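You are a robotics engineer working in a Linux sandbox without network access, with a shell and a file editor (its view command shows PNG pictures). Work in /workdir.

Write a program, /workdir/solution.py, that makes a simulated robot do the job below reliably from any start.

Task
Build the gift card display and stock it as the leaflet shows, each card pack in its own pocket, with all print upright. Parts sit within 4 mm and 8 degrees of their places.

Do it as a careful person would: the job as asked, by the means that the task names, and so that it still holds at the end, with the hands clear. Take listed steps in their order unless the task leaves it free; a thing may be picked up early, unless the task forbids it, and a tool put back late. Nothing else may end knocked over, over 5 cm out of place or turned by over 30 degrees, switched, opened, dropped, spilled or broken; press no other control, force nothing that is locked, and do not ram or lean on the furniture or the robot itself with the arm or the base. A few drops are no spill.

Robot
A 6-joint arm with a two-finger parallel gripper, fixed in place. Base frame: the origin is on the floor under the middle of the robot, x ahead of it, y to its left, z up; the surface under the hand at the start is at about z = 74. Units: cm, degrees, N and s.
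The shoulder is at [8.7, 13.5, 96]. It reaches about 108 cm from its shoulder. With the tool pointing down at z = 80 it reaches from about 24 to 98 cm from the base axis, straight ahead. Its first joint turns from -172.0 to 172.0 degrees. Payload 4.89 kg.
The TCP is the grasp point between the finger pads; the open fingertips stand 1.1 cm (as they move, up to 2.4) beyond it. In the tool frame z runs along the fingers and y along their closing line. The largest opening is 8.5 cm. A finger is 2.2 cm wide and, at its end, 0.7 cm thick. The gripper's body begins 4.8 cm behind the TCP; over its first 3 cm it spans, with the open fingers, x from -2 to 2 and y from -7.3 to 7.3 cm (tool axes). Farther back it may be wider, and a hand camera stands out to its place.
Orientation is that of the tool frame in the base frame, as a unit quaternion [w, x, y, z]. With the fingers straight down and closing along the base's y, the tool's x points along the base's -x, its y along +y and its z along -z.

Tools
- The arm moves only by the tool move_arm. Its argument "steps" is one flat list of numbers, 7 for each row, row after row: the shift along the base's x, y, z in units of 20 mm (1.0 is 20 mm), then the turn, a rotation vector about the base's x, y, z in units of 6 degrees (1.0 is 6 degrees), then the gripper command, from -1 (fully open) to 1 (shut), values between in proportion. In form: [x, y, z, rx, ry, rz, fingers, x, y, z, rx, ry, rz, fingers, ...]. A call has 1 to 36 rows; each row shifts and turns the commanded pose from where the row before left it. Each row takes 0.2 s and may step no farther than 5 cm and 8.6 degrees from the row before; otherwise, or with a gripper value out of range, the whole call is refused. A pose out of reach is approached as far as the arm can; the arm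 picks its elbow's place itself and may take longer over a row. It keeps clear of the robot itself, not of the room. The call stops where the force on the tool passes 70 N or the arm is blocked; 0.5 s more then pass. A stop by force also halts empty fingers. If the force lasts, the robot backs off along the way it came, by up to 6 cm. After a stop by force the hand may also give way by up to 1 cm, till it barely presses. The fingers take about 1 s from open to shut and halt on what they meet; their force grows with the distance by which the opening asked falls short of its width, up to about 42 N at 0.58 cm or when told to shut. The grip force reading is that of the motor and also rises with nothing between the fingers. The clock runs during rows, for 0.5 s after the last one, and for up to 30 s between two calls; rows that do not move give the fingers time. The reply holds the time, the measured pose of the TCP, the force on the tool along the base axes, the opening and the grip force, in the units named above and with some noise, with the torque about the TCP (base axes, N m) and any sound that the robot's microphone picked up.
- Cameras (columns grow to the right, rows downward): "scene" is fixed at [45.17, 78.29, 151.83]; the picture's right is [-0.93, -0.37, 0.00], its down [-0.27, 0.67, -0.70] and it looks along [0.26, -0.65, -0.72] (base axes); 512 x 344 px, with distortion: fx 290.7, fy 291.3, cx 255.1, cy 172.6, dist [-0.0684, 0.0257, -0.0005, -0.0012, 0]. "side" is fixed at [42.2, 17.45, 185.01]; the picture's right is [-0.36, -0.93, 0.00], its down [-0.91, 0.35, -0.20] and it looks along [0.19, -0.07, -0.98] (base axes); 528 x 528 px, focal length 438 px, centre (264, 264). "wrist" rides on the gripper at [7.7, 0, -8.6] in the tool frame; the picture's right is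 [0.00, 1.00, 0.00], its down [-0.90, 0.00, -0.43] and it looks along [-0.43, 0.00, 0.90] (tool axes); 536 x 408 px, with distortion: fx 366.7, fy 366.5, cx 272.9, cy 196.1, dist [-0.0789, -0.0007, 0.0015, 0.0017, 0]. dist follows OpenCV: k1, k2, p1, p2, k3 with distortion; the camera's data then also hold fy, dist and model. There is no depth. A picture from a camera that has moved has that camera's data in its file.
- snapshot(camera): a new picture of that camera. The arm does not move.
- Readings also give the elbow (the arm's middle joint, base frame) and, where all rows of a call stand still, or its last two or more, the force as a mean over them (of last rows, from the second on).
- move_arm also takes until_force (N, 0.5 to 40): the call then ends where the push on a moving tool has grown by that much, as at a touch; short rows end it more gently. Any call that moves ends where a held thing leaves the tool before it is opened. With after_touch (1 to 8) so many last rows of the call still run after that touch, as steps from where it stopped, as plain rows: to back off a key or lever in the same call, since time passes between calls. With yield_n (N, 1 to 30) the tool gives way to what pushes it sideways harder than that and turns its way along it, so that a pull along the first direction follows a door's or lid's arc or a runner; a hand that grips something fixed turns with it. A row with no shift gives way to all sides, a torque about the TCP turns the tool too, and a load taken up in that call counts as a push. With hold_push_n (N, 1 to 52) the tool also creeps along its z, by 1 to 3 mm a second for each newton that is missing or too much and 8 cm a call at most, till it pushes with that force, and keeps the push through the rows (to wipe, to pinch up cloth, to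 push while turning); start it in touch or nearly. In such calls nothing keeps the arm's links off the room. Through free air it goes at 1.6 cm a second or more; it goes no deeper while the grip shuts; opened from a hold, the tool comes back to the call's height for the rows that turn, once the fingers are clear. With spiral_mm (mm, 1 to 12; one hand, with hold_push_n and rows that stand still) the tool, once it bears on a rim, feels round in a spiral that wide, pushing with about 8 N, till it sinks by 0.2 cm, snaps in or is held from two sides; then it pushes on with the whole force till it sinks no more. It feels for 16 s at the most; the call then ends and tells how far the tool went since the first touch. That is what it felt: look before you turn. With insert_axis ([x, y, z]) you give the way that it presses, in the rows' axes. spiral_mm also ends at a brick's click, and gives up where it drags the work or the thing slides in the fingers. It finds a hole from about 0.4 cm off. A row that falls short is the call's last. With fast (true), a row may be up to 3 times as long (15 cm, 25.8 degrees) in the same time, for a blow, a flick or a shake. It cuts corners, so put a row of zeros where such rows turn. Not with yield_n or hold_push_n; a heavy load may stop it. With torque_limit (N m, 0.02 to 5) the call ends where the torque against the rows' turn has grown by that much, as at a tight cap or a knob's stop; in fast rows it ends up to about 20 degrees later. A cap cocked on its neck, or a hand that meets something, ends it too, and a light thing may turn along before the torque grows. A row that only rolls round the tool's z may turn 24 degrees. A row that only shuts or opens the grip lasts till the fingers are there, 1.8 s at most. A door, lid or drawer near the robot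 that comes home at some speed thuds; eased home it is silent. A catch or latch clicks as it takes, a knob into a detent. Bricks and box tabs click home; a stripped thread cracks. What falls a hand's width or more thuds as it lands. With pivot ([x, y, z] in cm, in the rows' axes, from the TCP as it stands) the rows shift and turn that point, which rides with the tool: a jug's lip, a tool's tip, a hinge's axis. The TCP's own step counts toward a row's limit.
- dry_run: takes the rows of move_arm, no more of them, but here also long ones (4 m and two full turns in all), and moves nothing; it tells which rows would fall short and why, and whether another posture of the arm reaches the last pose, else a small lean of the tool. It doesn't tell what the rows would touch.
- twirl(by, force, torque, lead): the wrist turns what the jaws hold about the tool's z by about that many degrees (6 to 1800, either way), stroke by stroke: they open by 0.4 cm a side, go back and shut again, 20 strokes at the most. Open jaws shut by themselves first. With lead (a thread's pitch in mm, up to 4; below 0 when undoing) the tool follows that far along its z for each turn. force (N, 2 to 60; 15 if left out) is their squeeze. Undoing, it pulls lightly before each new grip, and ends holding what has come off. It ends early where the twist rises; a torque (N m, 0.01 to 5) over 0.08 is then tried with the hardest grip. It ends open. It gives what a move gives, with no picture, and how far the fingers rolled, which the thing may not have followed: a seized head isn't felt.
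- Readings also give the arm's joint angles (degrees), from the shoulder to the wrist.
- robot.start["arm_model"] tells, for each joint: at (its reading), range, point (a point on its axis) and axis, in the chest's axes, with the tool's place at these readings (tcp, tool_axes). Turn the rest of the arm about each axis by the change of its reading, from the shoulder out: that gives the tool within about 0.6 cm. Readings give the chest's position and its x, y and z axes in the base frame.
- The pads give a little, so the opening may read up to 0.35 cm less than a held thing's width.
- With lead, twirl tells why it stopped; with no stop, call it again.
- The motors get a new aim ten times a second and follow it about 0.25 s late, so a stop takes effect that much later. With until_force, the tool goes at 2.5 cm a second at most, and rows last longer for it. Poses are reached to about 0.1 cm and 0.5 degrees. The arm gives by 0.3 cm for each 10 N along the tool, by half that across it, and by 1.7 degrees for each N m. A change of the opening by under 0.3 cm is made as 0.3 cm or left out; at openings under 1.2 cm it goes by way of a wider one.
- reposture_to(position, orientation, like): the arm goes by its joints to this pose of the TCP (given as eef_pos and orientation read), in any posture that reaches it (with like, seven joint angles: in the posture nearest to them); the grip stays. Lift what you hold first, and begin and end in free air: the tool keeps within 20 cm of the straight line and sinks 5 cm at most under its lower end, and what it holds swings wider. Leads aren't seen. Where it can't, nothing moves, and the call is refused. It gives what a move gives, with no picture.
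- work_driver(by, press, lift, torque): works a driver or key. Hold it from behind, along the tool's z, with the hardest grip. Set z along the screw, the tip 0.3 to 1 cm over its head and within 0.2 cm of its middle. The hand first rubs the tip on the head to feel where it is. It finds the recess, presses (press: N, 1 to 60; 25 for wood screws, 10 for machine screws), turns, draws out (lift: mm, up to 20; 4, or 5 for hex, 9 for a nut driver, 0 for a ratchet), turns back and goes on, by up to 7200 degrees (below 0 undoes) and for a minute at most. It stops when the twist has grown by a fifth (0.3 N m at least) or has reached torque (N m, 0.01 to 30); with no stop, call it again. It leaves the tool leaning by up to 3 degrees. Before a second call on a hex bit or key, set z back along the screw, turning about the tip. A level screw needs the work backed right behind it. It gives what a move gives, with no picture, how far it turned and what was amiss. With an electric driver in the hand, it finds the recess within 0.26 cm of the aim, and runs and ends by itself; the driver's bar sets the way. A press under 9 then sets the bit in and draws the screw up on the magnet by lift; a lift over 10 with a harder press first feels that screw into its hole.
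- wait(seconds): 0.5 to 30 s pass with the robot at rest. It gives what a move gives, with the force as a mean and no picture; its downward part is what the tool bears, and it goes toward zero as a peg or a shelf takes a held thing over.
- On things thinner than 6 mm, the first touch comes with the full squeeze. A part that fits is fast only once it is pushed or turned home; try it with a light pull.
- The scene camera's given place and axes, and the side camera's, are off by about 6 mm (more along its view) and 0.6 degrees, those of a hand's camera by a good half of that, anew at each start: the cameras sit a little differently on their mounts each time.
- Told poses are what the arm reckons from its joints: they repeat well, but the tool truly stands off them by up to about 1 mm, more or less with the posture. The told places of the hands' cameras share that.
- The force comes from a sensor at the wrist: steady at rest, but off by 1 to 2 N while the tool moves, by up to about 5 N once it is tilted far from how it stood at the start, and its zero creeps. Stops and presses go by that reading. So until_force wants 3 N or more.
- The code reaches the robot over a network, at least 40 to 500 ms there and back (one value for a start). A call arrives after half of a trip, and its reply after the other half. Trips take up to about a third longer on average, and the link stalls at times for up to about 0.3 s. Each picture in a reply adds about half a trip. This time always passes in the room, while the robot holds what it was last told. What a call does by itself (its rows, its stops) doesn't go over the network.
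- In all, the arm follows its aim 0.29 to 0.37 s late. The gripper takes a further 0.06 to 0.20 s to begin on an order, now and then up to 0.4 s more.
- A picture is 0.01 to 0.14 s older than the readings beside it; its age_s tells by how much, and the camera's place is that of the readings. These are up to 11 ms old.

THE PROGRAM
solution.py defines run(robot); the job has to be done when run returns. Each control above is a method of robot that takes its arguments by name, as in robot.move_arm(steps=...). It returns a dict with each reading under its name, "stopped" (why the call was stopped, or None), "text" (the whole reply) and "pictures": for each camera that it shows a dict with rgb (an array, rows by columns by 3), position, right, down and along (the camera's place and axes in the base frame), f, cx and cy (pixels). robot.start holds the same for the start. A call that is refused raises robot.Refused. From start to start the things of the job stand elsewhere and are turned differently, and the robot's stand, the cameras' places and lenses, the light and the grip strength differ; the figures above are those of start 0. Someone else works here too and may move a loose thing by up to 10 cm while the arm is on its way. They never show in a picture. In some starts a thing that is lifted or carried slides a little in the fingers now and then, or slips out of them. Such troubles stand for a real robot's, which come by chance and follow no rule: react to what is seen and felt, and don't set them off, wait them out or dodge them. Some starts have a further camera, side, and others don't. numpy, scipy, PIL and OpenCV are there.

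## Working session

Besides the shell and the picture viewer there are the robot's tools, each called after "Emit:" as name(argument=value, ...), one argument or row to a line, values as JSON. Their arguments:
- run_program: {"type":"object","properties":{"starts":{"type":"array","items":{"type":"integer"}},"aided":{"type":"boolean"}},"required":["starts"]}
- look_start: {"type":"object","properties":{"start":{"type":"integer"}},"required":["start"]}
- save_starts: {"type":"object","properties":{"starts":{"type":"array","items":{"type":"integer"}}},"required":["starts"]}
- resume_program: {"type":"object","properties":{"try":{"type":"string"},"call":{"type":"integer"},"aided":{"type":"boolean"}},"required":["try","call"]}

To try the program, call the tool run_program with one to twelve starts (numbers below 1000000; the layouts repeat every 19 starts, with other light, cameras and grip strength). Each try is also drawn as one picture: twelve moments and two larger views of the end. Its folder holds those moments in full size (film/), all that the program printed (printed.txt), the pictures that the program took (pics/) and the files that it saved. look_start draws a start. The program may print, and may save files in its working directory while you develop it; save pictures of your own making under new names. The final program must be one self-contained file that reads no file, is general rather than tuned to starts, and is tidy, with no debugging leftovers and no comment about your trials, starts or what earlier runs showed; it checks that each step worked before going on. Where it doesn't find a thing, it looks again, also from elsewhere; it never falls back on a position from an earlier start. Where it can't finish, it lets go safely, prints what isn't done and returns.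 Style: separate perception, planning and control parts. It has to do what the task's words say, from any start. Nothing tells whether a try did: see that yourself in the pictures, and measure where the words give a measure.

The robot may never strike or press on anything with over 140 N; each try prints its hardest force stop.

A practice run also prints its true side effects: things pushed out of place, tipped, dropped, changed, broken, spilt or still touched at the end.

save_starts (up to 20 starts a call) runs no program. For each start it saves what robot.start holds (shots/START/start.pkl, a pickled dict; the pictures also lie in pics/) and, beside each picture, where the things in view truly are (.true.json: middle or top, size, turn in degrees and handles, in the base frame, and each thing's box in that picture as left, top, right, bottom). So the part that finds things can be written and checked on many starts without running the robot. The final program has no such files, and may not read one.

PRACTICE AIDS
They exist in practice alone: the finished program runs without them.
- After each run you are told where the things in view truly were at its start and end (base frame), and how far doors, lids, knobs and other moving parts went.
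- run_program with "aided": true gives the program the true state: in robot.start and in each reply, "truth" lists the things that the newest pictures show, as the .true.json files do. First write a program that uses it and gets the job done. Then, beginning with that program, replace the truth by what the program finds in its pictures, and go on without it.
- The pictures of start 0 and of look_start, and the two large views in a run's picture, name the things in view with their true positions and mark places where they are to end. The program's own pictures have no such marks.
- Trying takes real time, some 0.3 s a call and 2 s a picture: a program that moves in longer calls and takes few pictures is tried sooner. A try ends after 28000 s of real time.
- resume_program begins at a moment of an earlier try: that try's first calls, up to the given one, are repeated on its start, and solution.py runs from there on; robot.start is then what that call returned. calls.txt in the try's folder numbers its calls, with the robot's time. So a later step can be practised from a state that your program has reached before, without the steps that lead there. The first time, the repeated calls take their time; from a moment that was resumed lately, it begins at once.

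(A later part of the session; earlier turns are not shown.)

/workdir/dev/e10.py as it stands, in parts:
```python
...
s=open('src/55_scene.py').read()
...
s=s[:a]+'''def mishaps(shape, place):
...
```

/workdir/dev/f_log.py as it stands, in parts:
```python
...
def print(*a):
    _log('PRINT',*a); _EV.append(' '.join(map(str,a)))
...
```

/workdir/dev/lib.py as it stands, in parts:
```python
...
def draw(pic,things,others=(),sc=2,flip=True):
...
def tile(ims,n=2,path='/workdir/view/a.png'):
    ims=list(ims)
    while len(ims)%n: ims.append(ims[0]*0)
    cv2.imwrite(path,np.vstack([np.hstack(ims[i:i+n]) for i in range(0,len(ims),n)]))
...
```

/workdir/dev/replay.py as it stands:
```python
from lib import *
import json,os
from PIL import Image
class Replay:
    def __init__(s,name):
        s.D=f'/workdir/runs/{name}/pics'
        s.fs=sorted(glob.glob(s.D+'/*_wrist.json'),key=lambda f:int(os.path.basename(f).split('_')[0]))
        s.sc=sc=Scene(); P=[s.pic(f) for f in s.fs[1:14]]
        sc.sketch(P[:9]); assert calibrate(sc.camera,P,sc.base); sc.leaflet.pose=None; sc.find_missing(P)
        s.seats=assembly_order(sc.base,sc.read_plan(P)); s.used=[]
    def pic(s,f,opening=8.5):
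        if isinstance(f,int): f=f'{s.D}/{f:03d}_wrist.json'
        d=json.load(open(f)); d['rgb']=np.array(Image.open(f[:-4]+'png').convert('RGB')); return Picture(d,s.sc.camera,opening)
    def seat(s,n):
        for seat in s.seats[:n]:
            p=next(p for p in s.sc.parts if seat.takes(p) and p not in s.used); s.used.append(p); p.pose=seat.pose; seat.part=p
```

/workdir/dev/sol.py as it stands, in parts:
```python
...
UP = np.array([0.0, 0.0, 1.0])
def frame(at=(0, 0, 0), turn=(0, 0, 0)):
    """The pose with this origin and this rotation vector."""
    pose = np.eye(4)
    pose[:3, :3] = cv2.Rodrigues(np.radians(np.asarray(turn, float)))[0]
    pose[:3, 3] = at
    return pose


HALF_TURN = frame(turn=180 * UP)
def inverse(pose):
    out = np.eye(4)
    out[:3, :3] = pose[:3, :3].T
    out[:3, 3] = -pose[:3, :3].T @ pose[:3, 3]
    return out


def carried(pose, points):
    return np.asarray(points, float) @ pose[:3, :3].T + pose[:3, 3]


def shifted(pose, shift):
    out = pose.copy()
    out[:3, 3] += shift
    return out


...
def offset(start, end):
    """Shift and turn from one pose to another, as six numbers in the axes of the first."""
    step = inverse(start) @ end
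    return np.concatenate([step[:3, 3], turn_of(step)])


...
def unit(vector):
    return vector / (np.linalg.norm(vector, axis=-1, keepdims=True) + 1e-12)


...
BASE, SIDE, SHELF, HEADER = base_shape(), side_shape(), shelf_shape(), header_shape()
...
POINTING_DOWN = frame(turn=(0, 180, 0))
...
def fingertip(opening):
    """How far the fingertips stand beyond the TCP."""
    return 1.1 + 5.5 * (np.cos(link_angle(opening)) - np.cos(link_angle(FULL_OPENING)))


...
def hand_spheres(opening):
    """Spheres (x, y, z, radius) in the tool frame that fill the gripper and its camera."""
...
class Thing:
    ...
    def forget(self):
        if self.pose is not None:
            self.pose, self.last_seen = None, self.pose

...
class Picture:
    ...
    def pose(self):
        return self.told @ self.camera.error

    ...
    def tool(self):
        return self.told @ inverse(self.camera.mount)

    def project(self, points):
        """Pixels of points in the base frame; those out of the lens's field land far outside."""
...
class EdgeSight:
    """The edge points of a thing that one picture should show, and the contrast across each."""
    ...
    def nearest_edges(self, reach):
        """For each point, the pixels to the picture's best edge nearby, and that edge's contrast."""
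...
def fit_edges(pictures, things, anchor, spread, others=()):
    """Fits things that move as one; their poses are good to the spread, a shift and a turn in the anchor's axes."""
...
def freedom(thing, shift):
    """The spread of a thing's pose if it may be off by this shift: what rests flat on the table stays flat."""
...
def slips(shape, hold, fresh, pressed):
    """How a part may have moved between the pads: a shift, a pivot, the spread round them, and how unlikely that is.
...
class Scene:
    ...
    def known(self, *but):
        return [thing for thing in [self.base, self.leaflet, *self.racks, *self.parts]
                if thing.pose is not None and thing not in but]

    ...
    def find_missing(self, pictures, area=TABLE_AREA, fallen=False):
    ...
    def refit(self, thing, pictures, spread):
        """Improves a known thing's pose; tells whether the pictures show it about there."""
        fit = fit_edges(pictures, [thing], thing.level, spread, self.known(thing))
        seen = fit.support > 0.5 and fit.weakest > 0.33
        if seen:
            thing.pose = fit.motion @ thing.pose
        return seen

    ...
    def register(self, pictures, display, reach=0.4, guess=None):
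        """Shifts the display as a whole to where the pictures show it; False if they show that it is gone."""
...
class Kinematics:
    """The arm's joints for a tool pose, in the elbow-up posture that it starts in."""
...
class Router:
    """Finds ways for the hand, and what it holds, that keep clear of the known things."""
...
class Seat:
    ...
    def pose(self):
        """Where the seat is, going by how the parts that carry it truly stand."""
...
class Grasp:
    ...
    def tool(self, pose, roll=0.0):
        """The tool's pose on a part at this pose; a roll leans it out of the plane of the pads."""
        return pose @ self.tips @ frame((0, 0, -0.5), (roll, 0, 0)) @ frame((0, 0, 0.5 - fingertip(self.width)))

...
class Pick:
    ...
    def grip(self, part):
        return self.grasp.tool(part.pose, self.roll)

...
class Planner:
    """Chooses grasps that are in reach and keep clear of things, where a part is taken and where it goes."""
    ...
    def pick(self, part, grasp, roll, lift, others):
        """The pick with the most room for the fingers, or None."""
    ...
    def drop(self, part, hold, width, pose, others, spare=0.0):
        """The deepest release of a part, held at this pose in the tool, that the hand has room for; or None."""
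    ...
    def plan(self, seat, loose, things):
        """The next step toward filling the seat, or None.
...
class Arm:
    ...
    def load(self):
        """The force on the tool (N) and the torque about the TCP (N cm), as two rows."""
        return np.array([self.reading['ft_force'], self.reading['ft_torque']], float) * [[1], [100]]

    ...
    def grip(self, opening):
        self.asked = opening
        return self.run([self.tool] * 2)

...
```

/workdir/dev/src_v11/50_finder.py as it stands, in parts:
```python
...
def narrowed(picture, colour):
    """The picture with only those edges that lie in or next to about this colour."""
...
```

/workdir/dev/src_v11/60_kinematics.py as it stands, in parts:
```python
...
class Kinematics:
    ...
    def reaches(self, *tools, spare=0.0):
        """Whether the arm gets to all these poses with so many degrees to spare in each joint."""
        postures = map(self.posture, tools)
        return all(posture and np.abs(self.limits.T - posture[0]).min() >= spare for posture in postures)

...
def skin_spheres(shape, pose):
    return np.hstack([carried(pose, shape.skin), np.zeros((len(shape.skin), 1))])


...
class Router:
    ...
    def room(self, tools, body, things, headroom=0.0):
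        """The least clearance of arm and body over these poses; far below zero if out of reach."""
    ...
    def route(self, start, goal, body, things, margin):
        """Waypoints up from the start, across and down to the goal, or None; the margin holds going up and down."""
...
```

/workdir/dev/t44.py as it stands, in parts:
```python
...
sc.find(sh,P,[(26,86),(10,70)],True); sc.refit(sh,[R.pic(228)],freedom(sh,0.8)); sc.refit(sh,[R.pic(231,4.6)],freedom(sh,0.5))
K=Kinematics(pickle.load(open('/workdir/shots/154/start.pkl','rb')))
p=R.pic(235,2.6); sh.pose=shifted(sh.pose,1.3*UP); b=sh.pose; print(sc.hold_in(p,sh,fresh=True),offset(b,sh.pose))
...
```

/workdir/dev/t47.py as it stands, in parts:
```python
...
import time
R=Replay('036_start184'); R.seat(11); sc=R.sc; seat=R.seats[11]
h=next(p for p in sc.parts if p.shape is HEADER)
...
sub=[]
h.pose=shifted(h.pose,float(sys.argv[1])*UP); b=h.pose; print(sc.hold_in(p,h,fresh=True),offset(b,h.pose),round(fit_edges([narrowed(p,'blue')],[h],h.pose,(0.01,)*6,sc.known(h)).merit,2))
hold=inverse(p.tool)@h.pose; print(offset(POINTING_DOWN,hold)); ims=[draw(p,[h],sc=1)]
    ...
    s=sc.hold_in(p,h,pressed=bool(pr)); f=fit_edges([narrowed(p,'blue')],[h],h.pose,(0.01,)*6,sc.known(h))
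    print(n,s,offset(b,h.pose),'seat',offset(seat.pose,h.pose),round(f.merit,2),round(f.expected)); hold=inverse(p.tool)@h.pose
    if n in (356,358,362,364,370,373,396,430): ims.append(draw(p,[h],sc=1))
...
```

View /workdir/view/a.png

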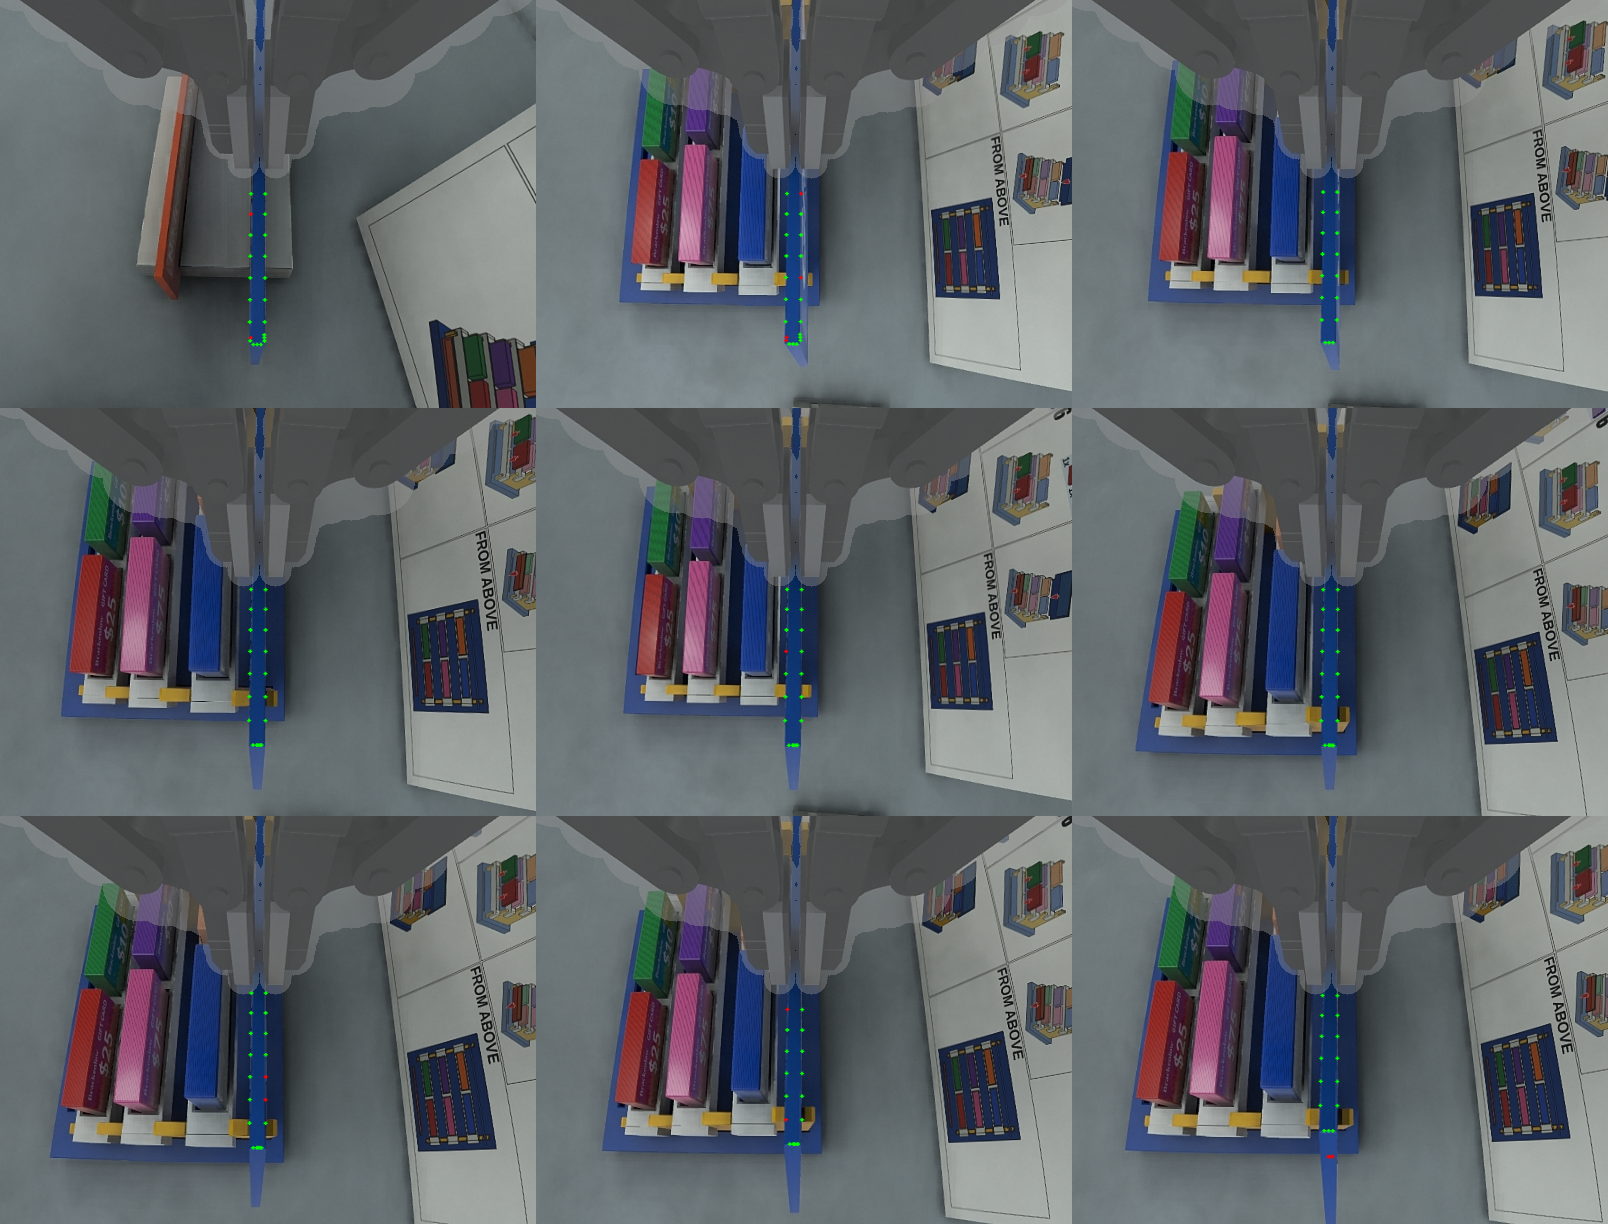

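```bash
cd /workdir/dev && cat src/50_finder.py | sed -n 1,75p; cat > t48.py <<'E'
from replay import *
import time
R=Replay('036_start184'); R.seat(11); sc=R.sc; seat=R.seats[11]
h=next(p for p in sc.parts if p.shape is HEADER)
print(sc.register([R.pic(344)],[sc.base]+R.used))
b=h.pose; print(sc.refit(h,[R.pic(346)],freedom(h,0.8)),offset(b,h.pose)); b=h.pose; print(sc.refit(h,[R.pic(350,2.4)],freedom(h,0.5)),offset(b,h.pose),h.middle)
K=Kinematics(pickle.load(open('/workdir/shots/154/start.pkl','rb'))); PL=Planner(Router(K),sc.known()); tr=PL.plan(seat,[h],sc.known()); print(tr.pick.lift,tr.pick.back,tr.pick.roll,offset(POINTING_DOWN,tr.pick.grasp.tips))
p=R.pic(354,0.4); print(p.tool[:3,3],tr.pick.grip(h)[:3,3])
h.pose=shifted(h.pose,(p.tool[2,3]-tr.pick.grip(h)[2,3])*UP); b=h.pose
pn=narrowed(p,'blue'); pads=p.tool@frame((0,0,fingertip(0.4)-0.8)); ahead=unit(np.cross(pads[:3,1],UP)); pads[:3,0],pads[:3,2]=ahead,np.cross(ahead,pads[:3,1])
hold=inverse(pads)@b; ims=[]
for k,(shift,pivot,(al,dn,tu),doubt) in enumerate(slips(HEADER,hold,True,False)):
    t=replace(h,pose=pads@frame(shift,(0,pivot,0))@hold); f=fit_edges([pn],[t],pads,(al,.15,dn,.6,tu,.6),sc.known(h)); t.pose=f.motion@t.pose
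    print(k,pivot,round(doubt,2),round(f.support,2),round(f.weakest,2),round(f.expected),round(f.merit-doubt*np.clip(40/(f.expected+1),1,2),2),offset(b,t.pose))
    if k in(0,1): ims.append(cv2.resize(draw(p,[t],sc=4)[640:1560,900:1200],None,fx=1,fy=1))
ims.append(cv2.resize(p.rgb[::-1,::-1,::-1].copy(),None,fx=4,fy=4,interpolation=cv2.INTER_CUBIC)[640:1560,900:1200])
tile(ims,3)
E
OMP_NUM_THREADS=1 python t48.py
```

```text
# ======================================================================================
# Perception: finding things by their colour
# ======================================================================================

HUES = {'red': (2, 9), 'coral': (13, 8), 'orange': (21, 9), 'yellow': (38, 11), 'green': (133, 30),
        'blue': (224, 20), 'purple': (271, 22), 'pink': (334, 16)}
TABLE_AREA = ((16.0, 122.0), (-76.0, 70.0))


def balanced(picture):
    """Hue, saturation and value of the picture, with the grey table as the unit of colour."""
    if 'grey' not in picture.cache:
        pixels = picture.project(grid(np.arange(30, 100, 1.0), np.arange(-60, 55, 1.0), [TABLE_HEIGHT]))
        colours = sampled(picture.rgb, pixels[picture.shows(pixels)])
        greys = colours[colours.min(1) > 0.72 * colours.max(1)]
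        if len(greys) < 50:
            greys = picture.rgb[picture.free() > 0]
        dull = greys[greys.sum(1) <= np.percentile(greys.sum(1), 85)]
        picture.cache['grey'] = np.maximum(np.median(dull, axis=0), 1).astype(np.float32)
    return cv2.cvtColor(picture.rgb / picture.cache['grey'], cv2.COLOR_RGB2HSV)


def likeness(picture, colour):
    """How much each pixel looks like the colour, from 0 to 1."""
    if colour not in picture.cache:
        hue, saturation, value = np.moveaxis(balanced(picture), 2, 0)
        if colour == 'white':
            image = np.clip((value - 1.15) / 0.4, 0, 1) * np.clip((0.3 - saturation) / 0.1, 0, 1)
            size = 2 * int(1.3 * picture.focal[0] / max(picture.pose[2, 3] - TABLE_HEIGHT, 12)) + 1
            image = cv2.morphologyEx(image, cv2.MORPH_CLOSE, cv2.getStructuringElement(cv2.MORPH_ELLIPSE, (size, size)))
        else:
            middle, width = HUES[colour]
            image = np.exp(-(wrapped(hue - middle) / width) ** 4) * np.clip((saturation - 0.15) / 0.15, 0, 1)
            image = cv2.morphologyEx(image * (value > 0.2), cv2.MORPH_CLOSE, np.ones((5, 5)))
        picture.cache[colour] = (255 * image).astype(np.uint8)
    return picture.cache[colour] * np.float32(1 / 255)


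def narrowed(picture, colour):
    """The picture with only those edges that lie in or next to about this colour."""
    narrow = copy(picture)
    if colour in HUES:
        hue, saturation, _ = np.moveaxis(balanced(picture), 2, 0)
        akin = (np.abs(wrapped(hue - HUES[colour][0])) < 45) & (saturation > 0.2)
        narrow.slopes = np.array(picture.slopes) * cv2.dilate(akin.astype(np.uint8), np.ones((5, 5)))[..., None]
    return narrow


def blind_depths(picture, colour, known):
    """For each pixel, the depth behind which the known things leave nothing to learn of the colour."""
    small = (picture.height // 4, picture.width // 4)
    points = picture.rays(grid(np.arange(small[0]), np.arange(small[1]))[:, ::-1] * 4 + 1.5)
    depths = np.full(len(points), 1e3, np.float32)
    for thing in known:
        met = entries(picture.pose[:3, 3], points, thing)
        alike = thing.colour == colour or thing.shape is LEAFLET
        depths = np.minimum(depths, np.where(alike & np.isfinite(met), 0, met + 1).astype(np.float32))
    depths = cv2.erode(depths.reshape(small), np.ones((3, 3)))
    return cv2.resize(depths, (picture.width, picture.height), interpolation=cv2.INTER_NEAREST) * picture.free()


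@dataclass
class Pattern:
    """A pose of rest over the table's origin, and the probes that tell it.

    A probe is a colour, a height, spots in x and y, and a weight: below 0 where the colour must be absent.
    """
    rest: np.ndarray
    probes: list
    symmetric: bool


@lru_cache(maxsize=None)
def resting_pattern(shape, colour, tilt=(0, 0, 0), raised=0.0):
    rest = shifted(shape.rest(tilt), raised * UP)
True
True [-0.053  0.11   0.001  0.509 -0.018 -0.132]
True [-0.024  0.018  0.006 -0.048 -0.012 -0.013] [92.455 34.997 79.734]
2.3999999999999995 4.0 0 [  -5.2    0.    -7.6   -0.    -0.  -180. ]
[91.223 30.003 86.752] [91.218 29.942 84.481]
0 0 0 0.23 0.11 20 0.29 [-0.008 -0.005 -0.     0.016 -0.001  0.073]
1 0 0.07 0.26 0.11 21 0.19 [-0.065 -0.007 -0.007  0.014 -0.002  0.058]
2 1.5 0.12 0.51 0.41 31 0.56 [ 0.477 -0.024 -0.379  0.075 -3.12   0.075]
3 4.0 0.13 0.48 0.46 32 0.55 [ 0.491 -0.03  -0.388 -0.062 -3.321  0.002]
4 7.0 0.14 0.39 0.11 37 0.3 [ 1.103 -0.062 -0.69  -0.578 -7.252 -0.26 ]
5 -16 0.27 0.85 0.9 20 0.79 [-2.142 -0.025  1.714  0.173 15.62   0.135]
6 -12 0.26 0.82 0.89 16 0.75 [-1.676 -0.033  1.247  0.079 12.295  0.102]
7 -8 0.24 0.81 0.88 16 0.76 [-1.214 -0.027  0.871  0.059  9.282  0.053]
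8 -4 0.23 0.46 0.53 18 0.26 [-0.585 -0.027  0.375  0.036  4.085 -0.009]
9 0 0.22 0.24 0.11 20 -0.13 [-0.024 -0.009  0.004  0.018  0.059  0.101]
10 4 0.23 0.43 0.47 32 0.39 [ 0.505 -0.021 -0.307 -0.099 -3.551 -0.063]
11 8 0.24 0.37 0.11 38 0.17 [ 1.255 -0.045 -0.666 -0.513 -8.214 -0.292]
12 12 0.26 0.22 0.11 35 -0.01 [  1.877  -0.042  -0.901  -0.255 -12.122  -0.085]
13 16 0.27 0.21 0.11 37 -0.02 [  2.497  -0.01   -1.109  -0.153 -15.939  -0.171]
```

View /workdir/view/a.png

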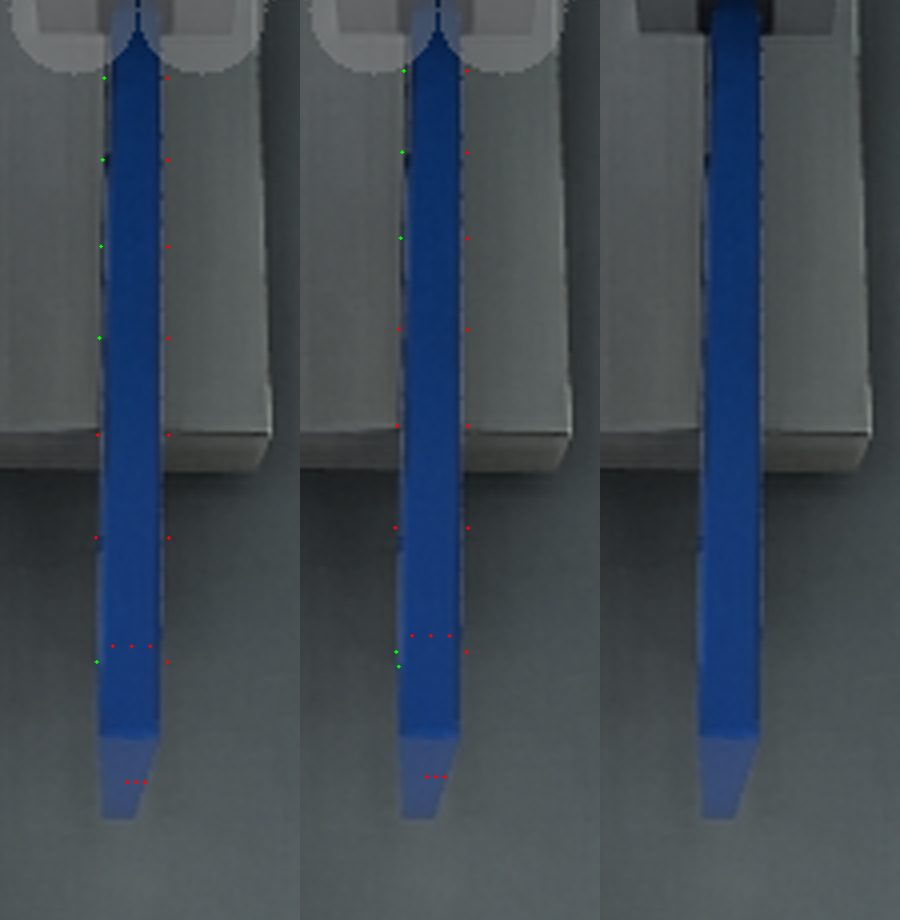

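```bash
cd /workdir/dev && cat >> t48.py <<'E'
print('slides'); res=[]
for sl in np.arange(0.3,3.1,0.3):
  for pv in (-4,0,4):
    t=replace(h,pose=pads@frame(-sl*UP,(0,pv,0))@hold); f=fit_edges([pn],[t],pads,(.08,.15,.3,.6,2,.6),sc.known(h)); t.pose=f.motion@t.pose
    res.append((round(f.merit,2),round(sl,1),pv,round(f.support,2),round(f.weakest,2),round(f.expected),offset(pads,t.pose@inverse(hold)),t))
res.sort(key=lambda r:-r[0])
for r in res[:10]: print(*r[:-1])
t=res[0][-1]; ims=[draw(p,[t],sc=4)[640:1560,900:1200]]
H=inverse(p.tool)@t.pose
for n in (356,358,362):
    q=R.pic(n,0.4); t.pose=q.tool@H; ims.append(draw(q,[t],sc=4)[640:1560,900:1200]); print(n,fit_edges([narrowed(q,'blue')],[t],t.pose,(0.02,)*6,sc.known(h)).merit)
tile(ims,4)
E
OMP_NUM_THREADS=1 python t48.py | sed -n '/slides/,$p'
```

```text
slides
1.32 1.5 -4 0.86 0.91 20 [-0.048  0.026 -1.549 -0.004 -5.673 -0.014]
1.28 1.8 -4 0.84 0.88 21 [-0.019  0.009 -1.845  0.007 -5.676 -0.197]
1.17 0.9 -4 0.8 0.73 18 [ 0.007  0.032 -0.97  -0.015 -4.809  0.093]
1.17 2.1 -4 0.78 0.78 21 [ 0.009  0.005 -2.133  0.008 -5.679 -0.208]
1.06 2.4 -4 0.71 0.69 21 [ 0.035  0.009 -2.398  0.005 -5.685 -0.107]
1.02 2.7 -4 0.69 0.66 21 [ 0.062  0.007 -2.681  0.005 -5.693 -0.089]
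1.01 1.5 0 0.77 0.47 25 [-0.081  0.02  -1.603  0.056  1.861 -0.064]
1.0 1.2 -4 0.73 0.54 20 [-0.006  0.028 -1.212 -0.009 -5.082  0.034]
1.0 1.8 0 0.75 0.48 25 [-0.08   0.016 -1.863  0.07   1.759 -0.148]
1.0 3.0 -4 0.68 0.65 22 [ 0.09   0.006 -2.977  0.004 -5.704 -0.058]
356 1.2233577786716225
358 0.7093121696742848
362 0.6144934689284699
```

View /workdir/view/a.png

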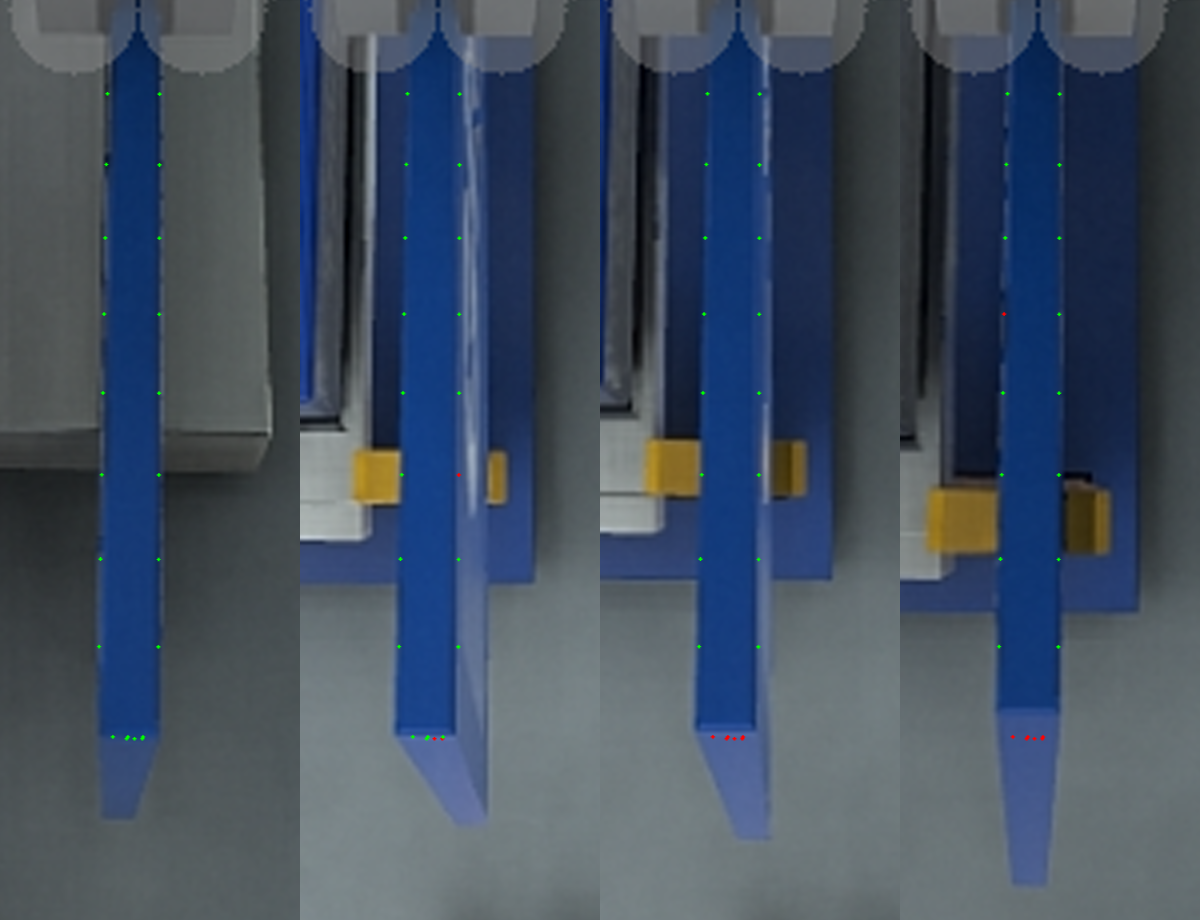

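```bash
cd /workdir/dev && cat > t49.py <<'E'
exec(open('t48.py').read().split("hold=inverse(pads)@b")[0])
hold=inverse(pads)@b
from scipy.optimize import least_squares
def rows(x,pic=p,pd=pads):
    pose=pd@frame((x[2],0,-x[0]),(0,x[1],0))@hold
    return pic.project(carried(pose,[(s*11.7,0,z) for s in(1,-1) for z in(10.6,1.2)]))[:,1]
print(rows([0,0,0]))
obs=np.array([407-((737+640+.5)/4-.5),407-((818+640+.5)/4-.5)]); print(obs)
i=0 if abs(rows([0,0,0])[0]-obs[0])<60 else 2
for al in (-0.3,-0.15,0,0.15,0.3,0.6):
    r=least_squares(lambda x:rows([*x,al])[i:i+2]-obs,[1,0]); t=replace(h,pose=pads@frame((al,0,-r.x[0]),(0,r.x[1],0))@hold)
    f=fit_edges([pn],[t],pads,(.02,.15,.02,.6,.1,.6),sc.known(h)); print(al,r.x,round(f.support,2),round(f.weakest,2),round(f.expected))
    if al==0: t.pose=f.motion@t.pose; im=draw(p,[t],sc=4)[640:1560,900:1200]; im2=draw(pn,[t],sc=4)[640:1560,900:1200]; s=EdgeSight(pn,t,[],4,t.pose); m,c=s.nearest_edges(1.5); print(np.c_[s.numbers,s.pixels,m,c,s.weights])
tile([im,im2],2)
E
OMP_NUM_THREADS=1 python t49.py
```

```text
True
True [-0.053  0.11   0.001  0.509 -0.018 -0.132]
True [-0.024  0.018  0.006 -0.048 -0.012 -0.013] [92.455 34.997 79.734]
2.3999999999999995 4.0 0 [  -5.2    0.    -7.6   -0.    -0.  -180. ]
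[91.223 30.003 86.752] [91.218 29.942 84.481]
[ 85.513  51.769 545.867 393.716]
[63.125 42.875]
-0.3 [ 1.573 -0.014] 0.85 0.85 20
-0.15 [3.309 0.498] 0.66 0.67 23
0 [5.051 1.012] 0.61 0.62 26
[[  4.    282.304  80.68   -3.593  19.937   0.606]
 [  4.    282.077  97.719   2.101   1.093   0.606]
 [  4.    281.859 114.17    2.138   0.33    0.606]
 [  4.    281.649 130.046   2.437   0.796   0.606]
 [  4.    281.445 145.362  -2.735  21.755   0.606]
 [  4.    281.249 160.134  -3.991   0.      0.606]
 [  4.    281.06  174.379   2.      0.497   0.606]
 [  4.    280.878 188.117  -2.131  19.122   0.606]
 [  4.    280.703 201.363  -3.04   21.503   0.606]
 [  4.    280.533 214.138  -3.609  23.942   0.606]
 [  4.    280.37  226.458  -3.99    0.      0.606]
 [  4.    278.502 367.503  -0.893  20.394   0.606]
 [  4.    278.408 374.6    -1.467  31.075   0.606]
 [  4.    278.317 381.472  -0.408  20.631   0.606]
 [  4.    278.229 388.128   0.088  10.846   0.606]
 [  4.    278.144 394.575   0.097  14.259   0.606]
 [  4.    278.061 400.824  -0.841  35.711   0.606]
 [ 14.    270.637  80.65    0.164  19.208   0.722]
 [ 14.    270.627  97.687  -0.129  17.614   0.722]
 [ 14.    270.621 114.135   0.309  17.245   0.722]
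 [ 14.    270.619 130.008   0.325  18.991   0.722]
 [ 14.    270.619 145.322  -0.232  27.216   0.722]
 [ 14.    270.622 160.092  -0.227  26.459   0.722]
 [ 14.    270.628 174.336  -0.135  25.952   0.722]
 [ 14.    270.635 188.071  -0.017  25.062   0.722]
 [ 14.    270.645 201.317   0.313  24.262   0.722]
 [ 14.    270.656 214.09    0.472  26.431   0.722]
 [ 14.    270.668 226.408   0.318  28.053   0.722]
 [ 14.    271.052 400.766  -0.122  30.012   0.722]
 [ 23.    277.866  42.797   0.042  10.018   1.   ]
 [ 23.    276.111  42.794   0.17    4.901   1.   ]
 [ 23.    274.356  42.791   0.91    0.764   1.   ]
 [ 24.    279.566  63.031   0.013  11.973   1.   ]
 [ 24.    276.594  63.024   0.113  11.923   1.   ]
 [ 24.    273.623  63.018   0.103   9.603   1.   ]]
0.15 [6.799 1.529] 0.57 0.56 31
0.3 [8.553 2.048] 0.45 0.43 43
0.6 [12.081  3.092] 0.42 0.44 27
```

View /workdir/view/a.png

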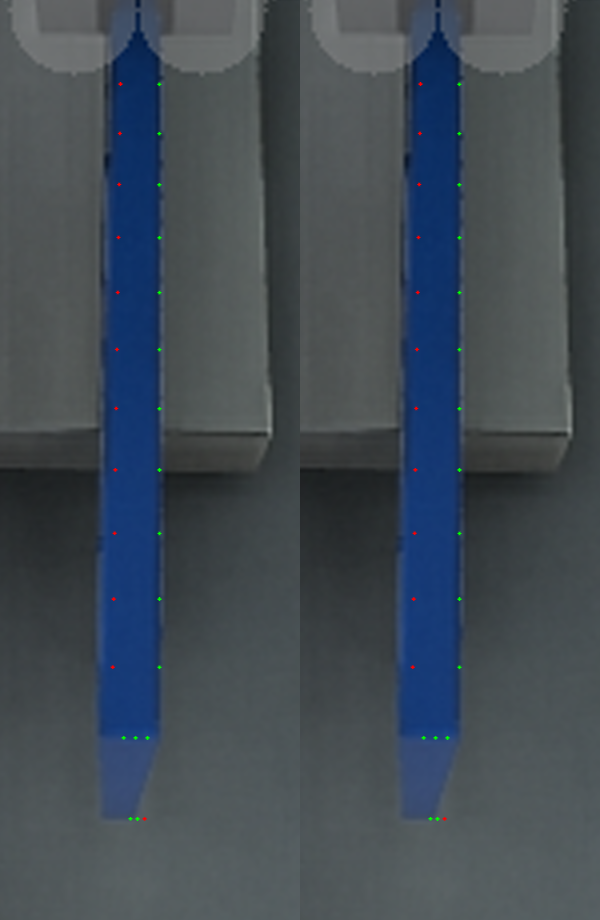

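```bash
cd /workdir/dev && cat > t50.py <<'E'
import sys; sys.argv=['',2.27]
src=open('t47.py').read().replace("h.pose=shifted(h.pose,float","home=h.pose; h.pose=shifted(h.pose,float").replace("print(n,s,","0 and print(n,s,")
exec(src)
K=Kinematics(pickle.load(open('/workdir/shots/184/start.pkl','rb'))); RT=Router(K); PL=Planner(RT,sc.known())
print(offset(POINTING_DOWN,hold))
for t in (np.eye(4),HALF_TURN):
    tool=home@t@inverse(hold); print(K.reaches(tool),PL.drop(h,hold,0.4,home@t,sc.known(h)))
d=PL.drop(h,hold,0.4,home,sc.known(h))
body=np.vstack([hand_spheres(0.4),skin_spheres(HEADER,hold)])
goal=shifted(home,(d.hover+2.2)*UP)@inverse(hold); st=shifted(p.tool,2.8*UP)
print(RT.room([goal],body,sc.known(h)),RT.room([st],body,sc.known(h)),RT.route(st,goal,body,sc.known(h),1.0) is not None)
E
ls /workdir/shots | tr '\n' ' '; sed -n '/^class Router/,$p' src/60_kinematics.py; sed -n '/^183\|^36[0-9]\|^37[0-9]\|^38[0-9]/p' /workdir/runs/036_start184/calls.txt | tr '\n' ';'
```

```text
0 1 10 11 12 13 14 15 154 16 17 18 2 3 4 5 6 7 8 9 class Router:
    """Finds ways for the hand, and what it holds, that keep clear of the known things."""

    HEADROOM, AMPLE = 7.0, 3.0

    def __init__(self, kinematics):
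        self.kinematics = kinematics

    def room(self, tools, body, things, headroom=0.0):
        """The least clearance of arm and body over these poses; far below zero if out of reach."""
        postures = [self.kinematics.posture(tool) for tool in tools]
        if any(posture is None for posture in postures):
            return -99.0
        if len(tools) > 1 and np.abs(np.diff([angles for angles, _ in postures], axis=0)).max() > 60:
            return -99.0
        spheres = np.vstack([placed(tool, body) for tool in tools] + [links for _, links in postures])
        return min(clearance(spheres, things), lowest(spheres) - TABLE_HEIGHT - headroom)

    def room_along(self, start, end, body, things, headroom=0.0):
        count = int(self.kinematics.span(start, end, 1.5, 7.0)) + 2
        return self.room(self.kinematics.between(start, end, np.linspace(0, 1, count)), body, things, headroom)

    def raised(self, tool, body, level, pull=0.0, lean=0.0):
        """The pose that has the body's lowest point at the level, leaning and drawn toward the robot."""
        inward = unit((self.kinematics.origin - tool[:3, 3]) * (1, 1, 0))
        high = frame(tool[:3, 3], lean * np.cross(UP, inward)) @ shifted(tool, -tool[:3, 3])
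        high = shifted(high, UP * max(0.0, level - lowest(placed(high, body))))
        drawn = (shifted(high, distance * inward) for distance in np.arange(pull, pull + 30, 1.5))
        return next(filter(self.kinematics.reaches, drawn), None)

    def way_up(self, tool, body, things, level, pull, need):
        """A pose at the level that the tool can go straight to with the room that it needs, or None."""
        highs = (self.raised(tool, body, level, pull + more, lean) for more in (0, 8) for lean in (0, 18, 36))
        return next((high for high in highs
                     if high is not None and self.room_along(tool, high, body, things) > need), None)

    def route(self, start, goal, body, things, margin):
        """Waypoints up from the start, across and down to the goal, or None; the margin holds going up and down."""
        if not self.kinematics.reaches(goal):
            return None
        needs = [min(margin, self.room([tool], body, things) - 0.1) for tool in (start, goal)]
        if self.kinematics.span(start, goal, 6, 25) < 1 and self.room_along(start, goal, body, things) > min(needs):
            return [goal]
        best = 1.2, None
        for pull, rise in itertools.product((0, 12), (0.1, 3, 6, 9, 12, 15, 19, 24)):
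            level = TABLE_HEIGHT + self.HEADROOM + rise
            first = self.way_up(start, body, things, level, pull, needs[0])
            last = None if first is None else self.way_up(goal, body, things, level, pull, needs[1])
            room = 0 if last is None else self.room_along(first, last, body, things, self.HEADROOM - 4)
            if room > best[0]:
                best = room, [first, last, goal]
            if room > self.AMPLE:
                break
        return best[1]


def viewpoint(target, distance, heading, slant):
    """The tool pose whose camera sees the target along the heading, at a slant from straight down."""
    tool = frame(turn=heading * UP) @ frame(turn=(0, 25.5 - slant, 0)) @ POINTING_DOWN
    camera = tool @ CAMERA_MOUNT
    return shifted(tool, np.asarray(target) - distance * camera[:3, 2] - camera[:3, 3])


183 409.3 s move_arm;360 754.8 s move_arm;361 755.1 s snapshot;362 757.3 s move_arm;363 758.9 s move_arm;364 760.7 s move_arm;365 761.0 s snapshot;366 763.2 s move_arm;367 764.8 s move_arm;368 767.5 s move_arm;369 767.9 s snapshot;370 769.8 s move_arm;371 771.0 s move_arm;372 772.2 s move_arm;373 773.4 s move_arm;374 774.5 s move_arm;375 774.9 s snapshot;376 776.5 s move_arm;377 777.7 s move_arm;378 778.9 s move_arm;379 780.1 s move_arm;380 783.1 s move_arm;381 783.5 s snapshot;382 788.9 s move_arm;383 790.3 s move_arm;384 793.0 s move_arm;385 794.5 s move_arm;386 796.7 s move_arm;387 797.9 s move_arm;388 800.3 s move_arm;389 804.7 s move_arm;
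```

Emit:
save_starts(
  starts=[182,184],
)

```text
shots/182: start.pkl, pics/000_scene.true.json, pics/000_wrist.true.json, pics/000_side.true.json
shots/184: start.pkl, pics/000_scene.true.json, pics/000_wrist.true.json, pics/000_side.true.json
```

```bash
cd /workdir/dev && OMP_NUM_THREADS=1 python t50.py | tail -5
```

```text
[   7.291    0.051   -8.331   24.524   -0.175 -177.961]
[   6.042    0.04    -9.765    6.351   -0.107 -179.558]
True Drop(hover=np.float64(2.0999999999999996), release=np.float64(0.0), opening=1.3, back=np.float64(4.0), in_slot=np.True_)
False None
2.7296648590133543 1.0582513609614401 True
```

```bash
cd /workdir/dev && python - <<'E'
import json,glob,os
for f in sorted(glob.glob('/workdir/runs/036_start182/pics/*_wrist.json'),key=lambda f:int(os.path.basename(f).split('_')[0]))[72:165]:
    d=json.load(open(f)); print(os.path.basename(f)[:3],[round(v) for v in d['position']],end=' | ')
E
```

```text
253 [67, 9, 101] | 255 [67, 9, 99] | 259 [67, 9, 97] | 266 [44, -1, 107] | 268 [37, -37, 96] | 271 [37, -37, 91] | 275 [37, -37, 90] | 278 [67, 0, 101] | 280 [68, 0, 99] | 283 [68, 0, 97] | 289 [44, -5, 107] | 291 [68, -26, 95] | 295 [68, -26, 91] | 299 [68, -26, 90] | 305 [43, -3, 104] | 307 [55, -40, 113] | 310 [49, -17, 113] | 312 [69, -5, 113] | 314 [67, -42, 84] | 317 [68, -40, 82] | 325 [44, -3, 104] | 327 [64, -40, 113] | 329 [57, -17, 113] | 331 [76, -3, 113] | 333 [81, -39, 88] | 337 [82, -36, 86] | 344 [44, -3, 103] | 346 [64, -40, 113] | 348 [56, -17, 113] | 350 [76, -4, 113] | 353 [78, -42, 87] | 356 [79, -38, 86] | 363 [43, -3, 104] | 365 [64, -40, 113] | 367 [56, -17, 113] | 369 [76, -3, 113] | 372 [69, -38, 88] | 375 [73, -37, 85] | 382 [44, -3, 104] | 384 [64, -40, 113] | 386 [56, -17, 113] | 388 [76, -3, 113] | 391 [70, -36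, 89] | 394 [74, -36, 86] | 401 [44, -3, 104] | 403 [64, -39, 113] | 405 [56, -16, 113] | 407 [76, -2, 113] | 410 [83, -28, 90] | 413 [86, -27, 87] | 420 [44, -3, 104] | 422 [63, -38, 113] | 424 [56, -16, 113] | 426 [75, -2, 113] | 429 [69, -39, 88] | 432 [72, -38, 85] | 439 [44, -3, 103] | 441 [64, -38, 113] | 443 [55, -16, 113] | 445 [75, -2, 113] | 447 [63, -23, 93] | 451 [66, -22, 90] | 455 [68, -20, 91] | 458 [36, 30, 84] | 460 [36, 31, 82] | 463 [36, 31, 80] | 469 [55, 15, 110] | 471 [35, 21, 110] | 474 [36, 41, 110] | 476 [49, 39, 100] | 479 [49, 37, 97] | 483 [49, 34, 96] | 486 [63, 18, 90] | 488 [63, 18, 87] | 491 [63, 18, 85] | 498 [41, -1, 105] | 500 [52, -40, 95] | 503 [52, -40, 92] | 507 [52, -40, 90] | 509 [63, 0, 98] | 512 [63, 0, 96] | 516 [63, 0, 94] | 522 [41, -5, 105] | 524 [79, 40, 101] | 528 [79, 40, 97] | 532 [80, 40, 96] | 534 [75, 10, 111] | 539 [75, 10, 109] | 543 [75, 10, 105] | 549 [47, -3, 109] | 551 [76, 36, 96] | 554 [77, 36, 91] | 558 [77, 36, 92] | 
```

```bash
cd /workdir/dev && cat > t51.py <<'E'
from replay import *
R=Replay('036_start182'); R.seat(9); sc=R.sc
g=next(p for p in sc.parts if p.colour=='green'); g.pose=None
for p in sc.parts:
    if p.shape is SIDE: pass
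P=[R.pic(n) for n in (307,310,312)]
sc.find_missing(P,[(38,98),(-50,10)],True); print(g.middle,g.pose[2,:3],g.heights,g.flat,sc.racks[0].middle,round(fit_edges(P,[g],g.pose,(0.01,)*6,sc.known(g)).merit,2))
ims=[draw(p,[g,sc.racks[0]],sc.known(),sc=1) for p in P]
for n,o in ((314,8.5),(317,7)):
    p=R.pic(n,o); ims.append(draw(p,[g,sc.racks[0]],sc.known(),sc=1))
P=[R.pic(n) for n in (327,329,331)]; g.forget(); sc.find_missing(P,[(38,98),(-50,10)],True); print(g.middle,g.pose[2,:3],g.heights,g.flat,sc.racks[0].middle,round(fit_edges(P,[g],g.pose,(0.01,)*6,sc.known(g)).merit,2))
ims.append(draw(P[0],[g,sc.racks[0]],sc.known(),sc=1))
for n,o in ((337,7),(356,7),(375,7)):
    p=R.pic(n,o); ims.append(draw(p,[g,sc.racks[0]],sc.known(),sc=1))
tile(ims,3)
E
OMP_NUM_THREADS=1 python t51.py
```

```text
[ 75.18  -23.08   76.148] [0.    0.869 0.494] (np.float64(0.13915106569615432), np.float64(4.157726418147931)) False [68.327 -2.856 75.   ] 1.31
[ 75.146 -23.042  76.142] [0.007 0.867 0.499] (np.float64(0.0942214244172277), np.float64(4.189695053179619)) False [68.327 -2.856 75.   ] 1.27
```

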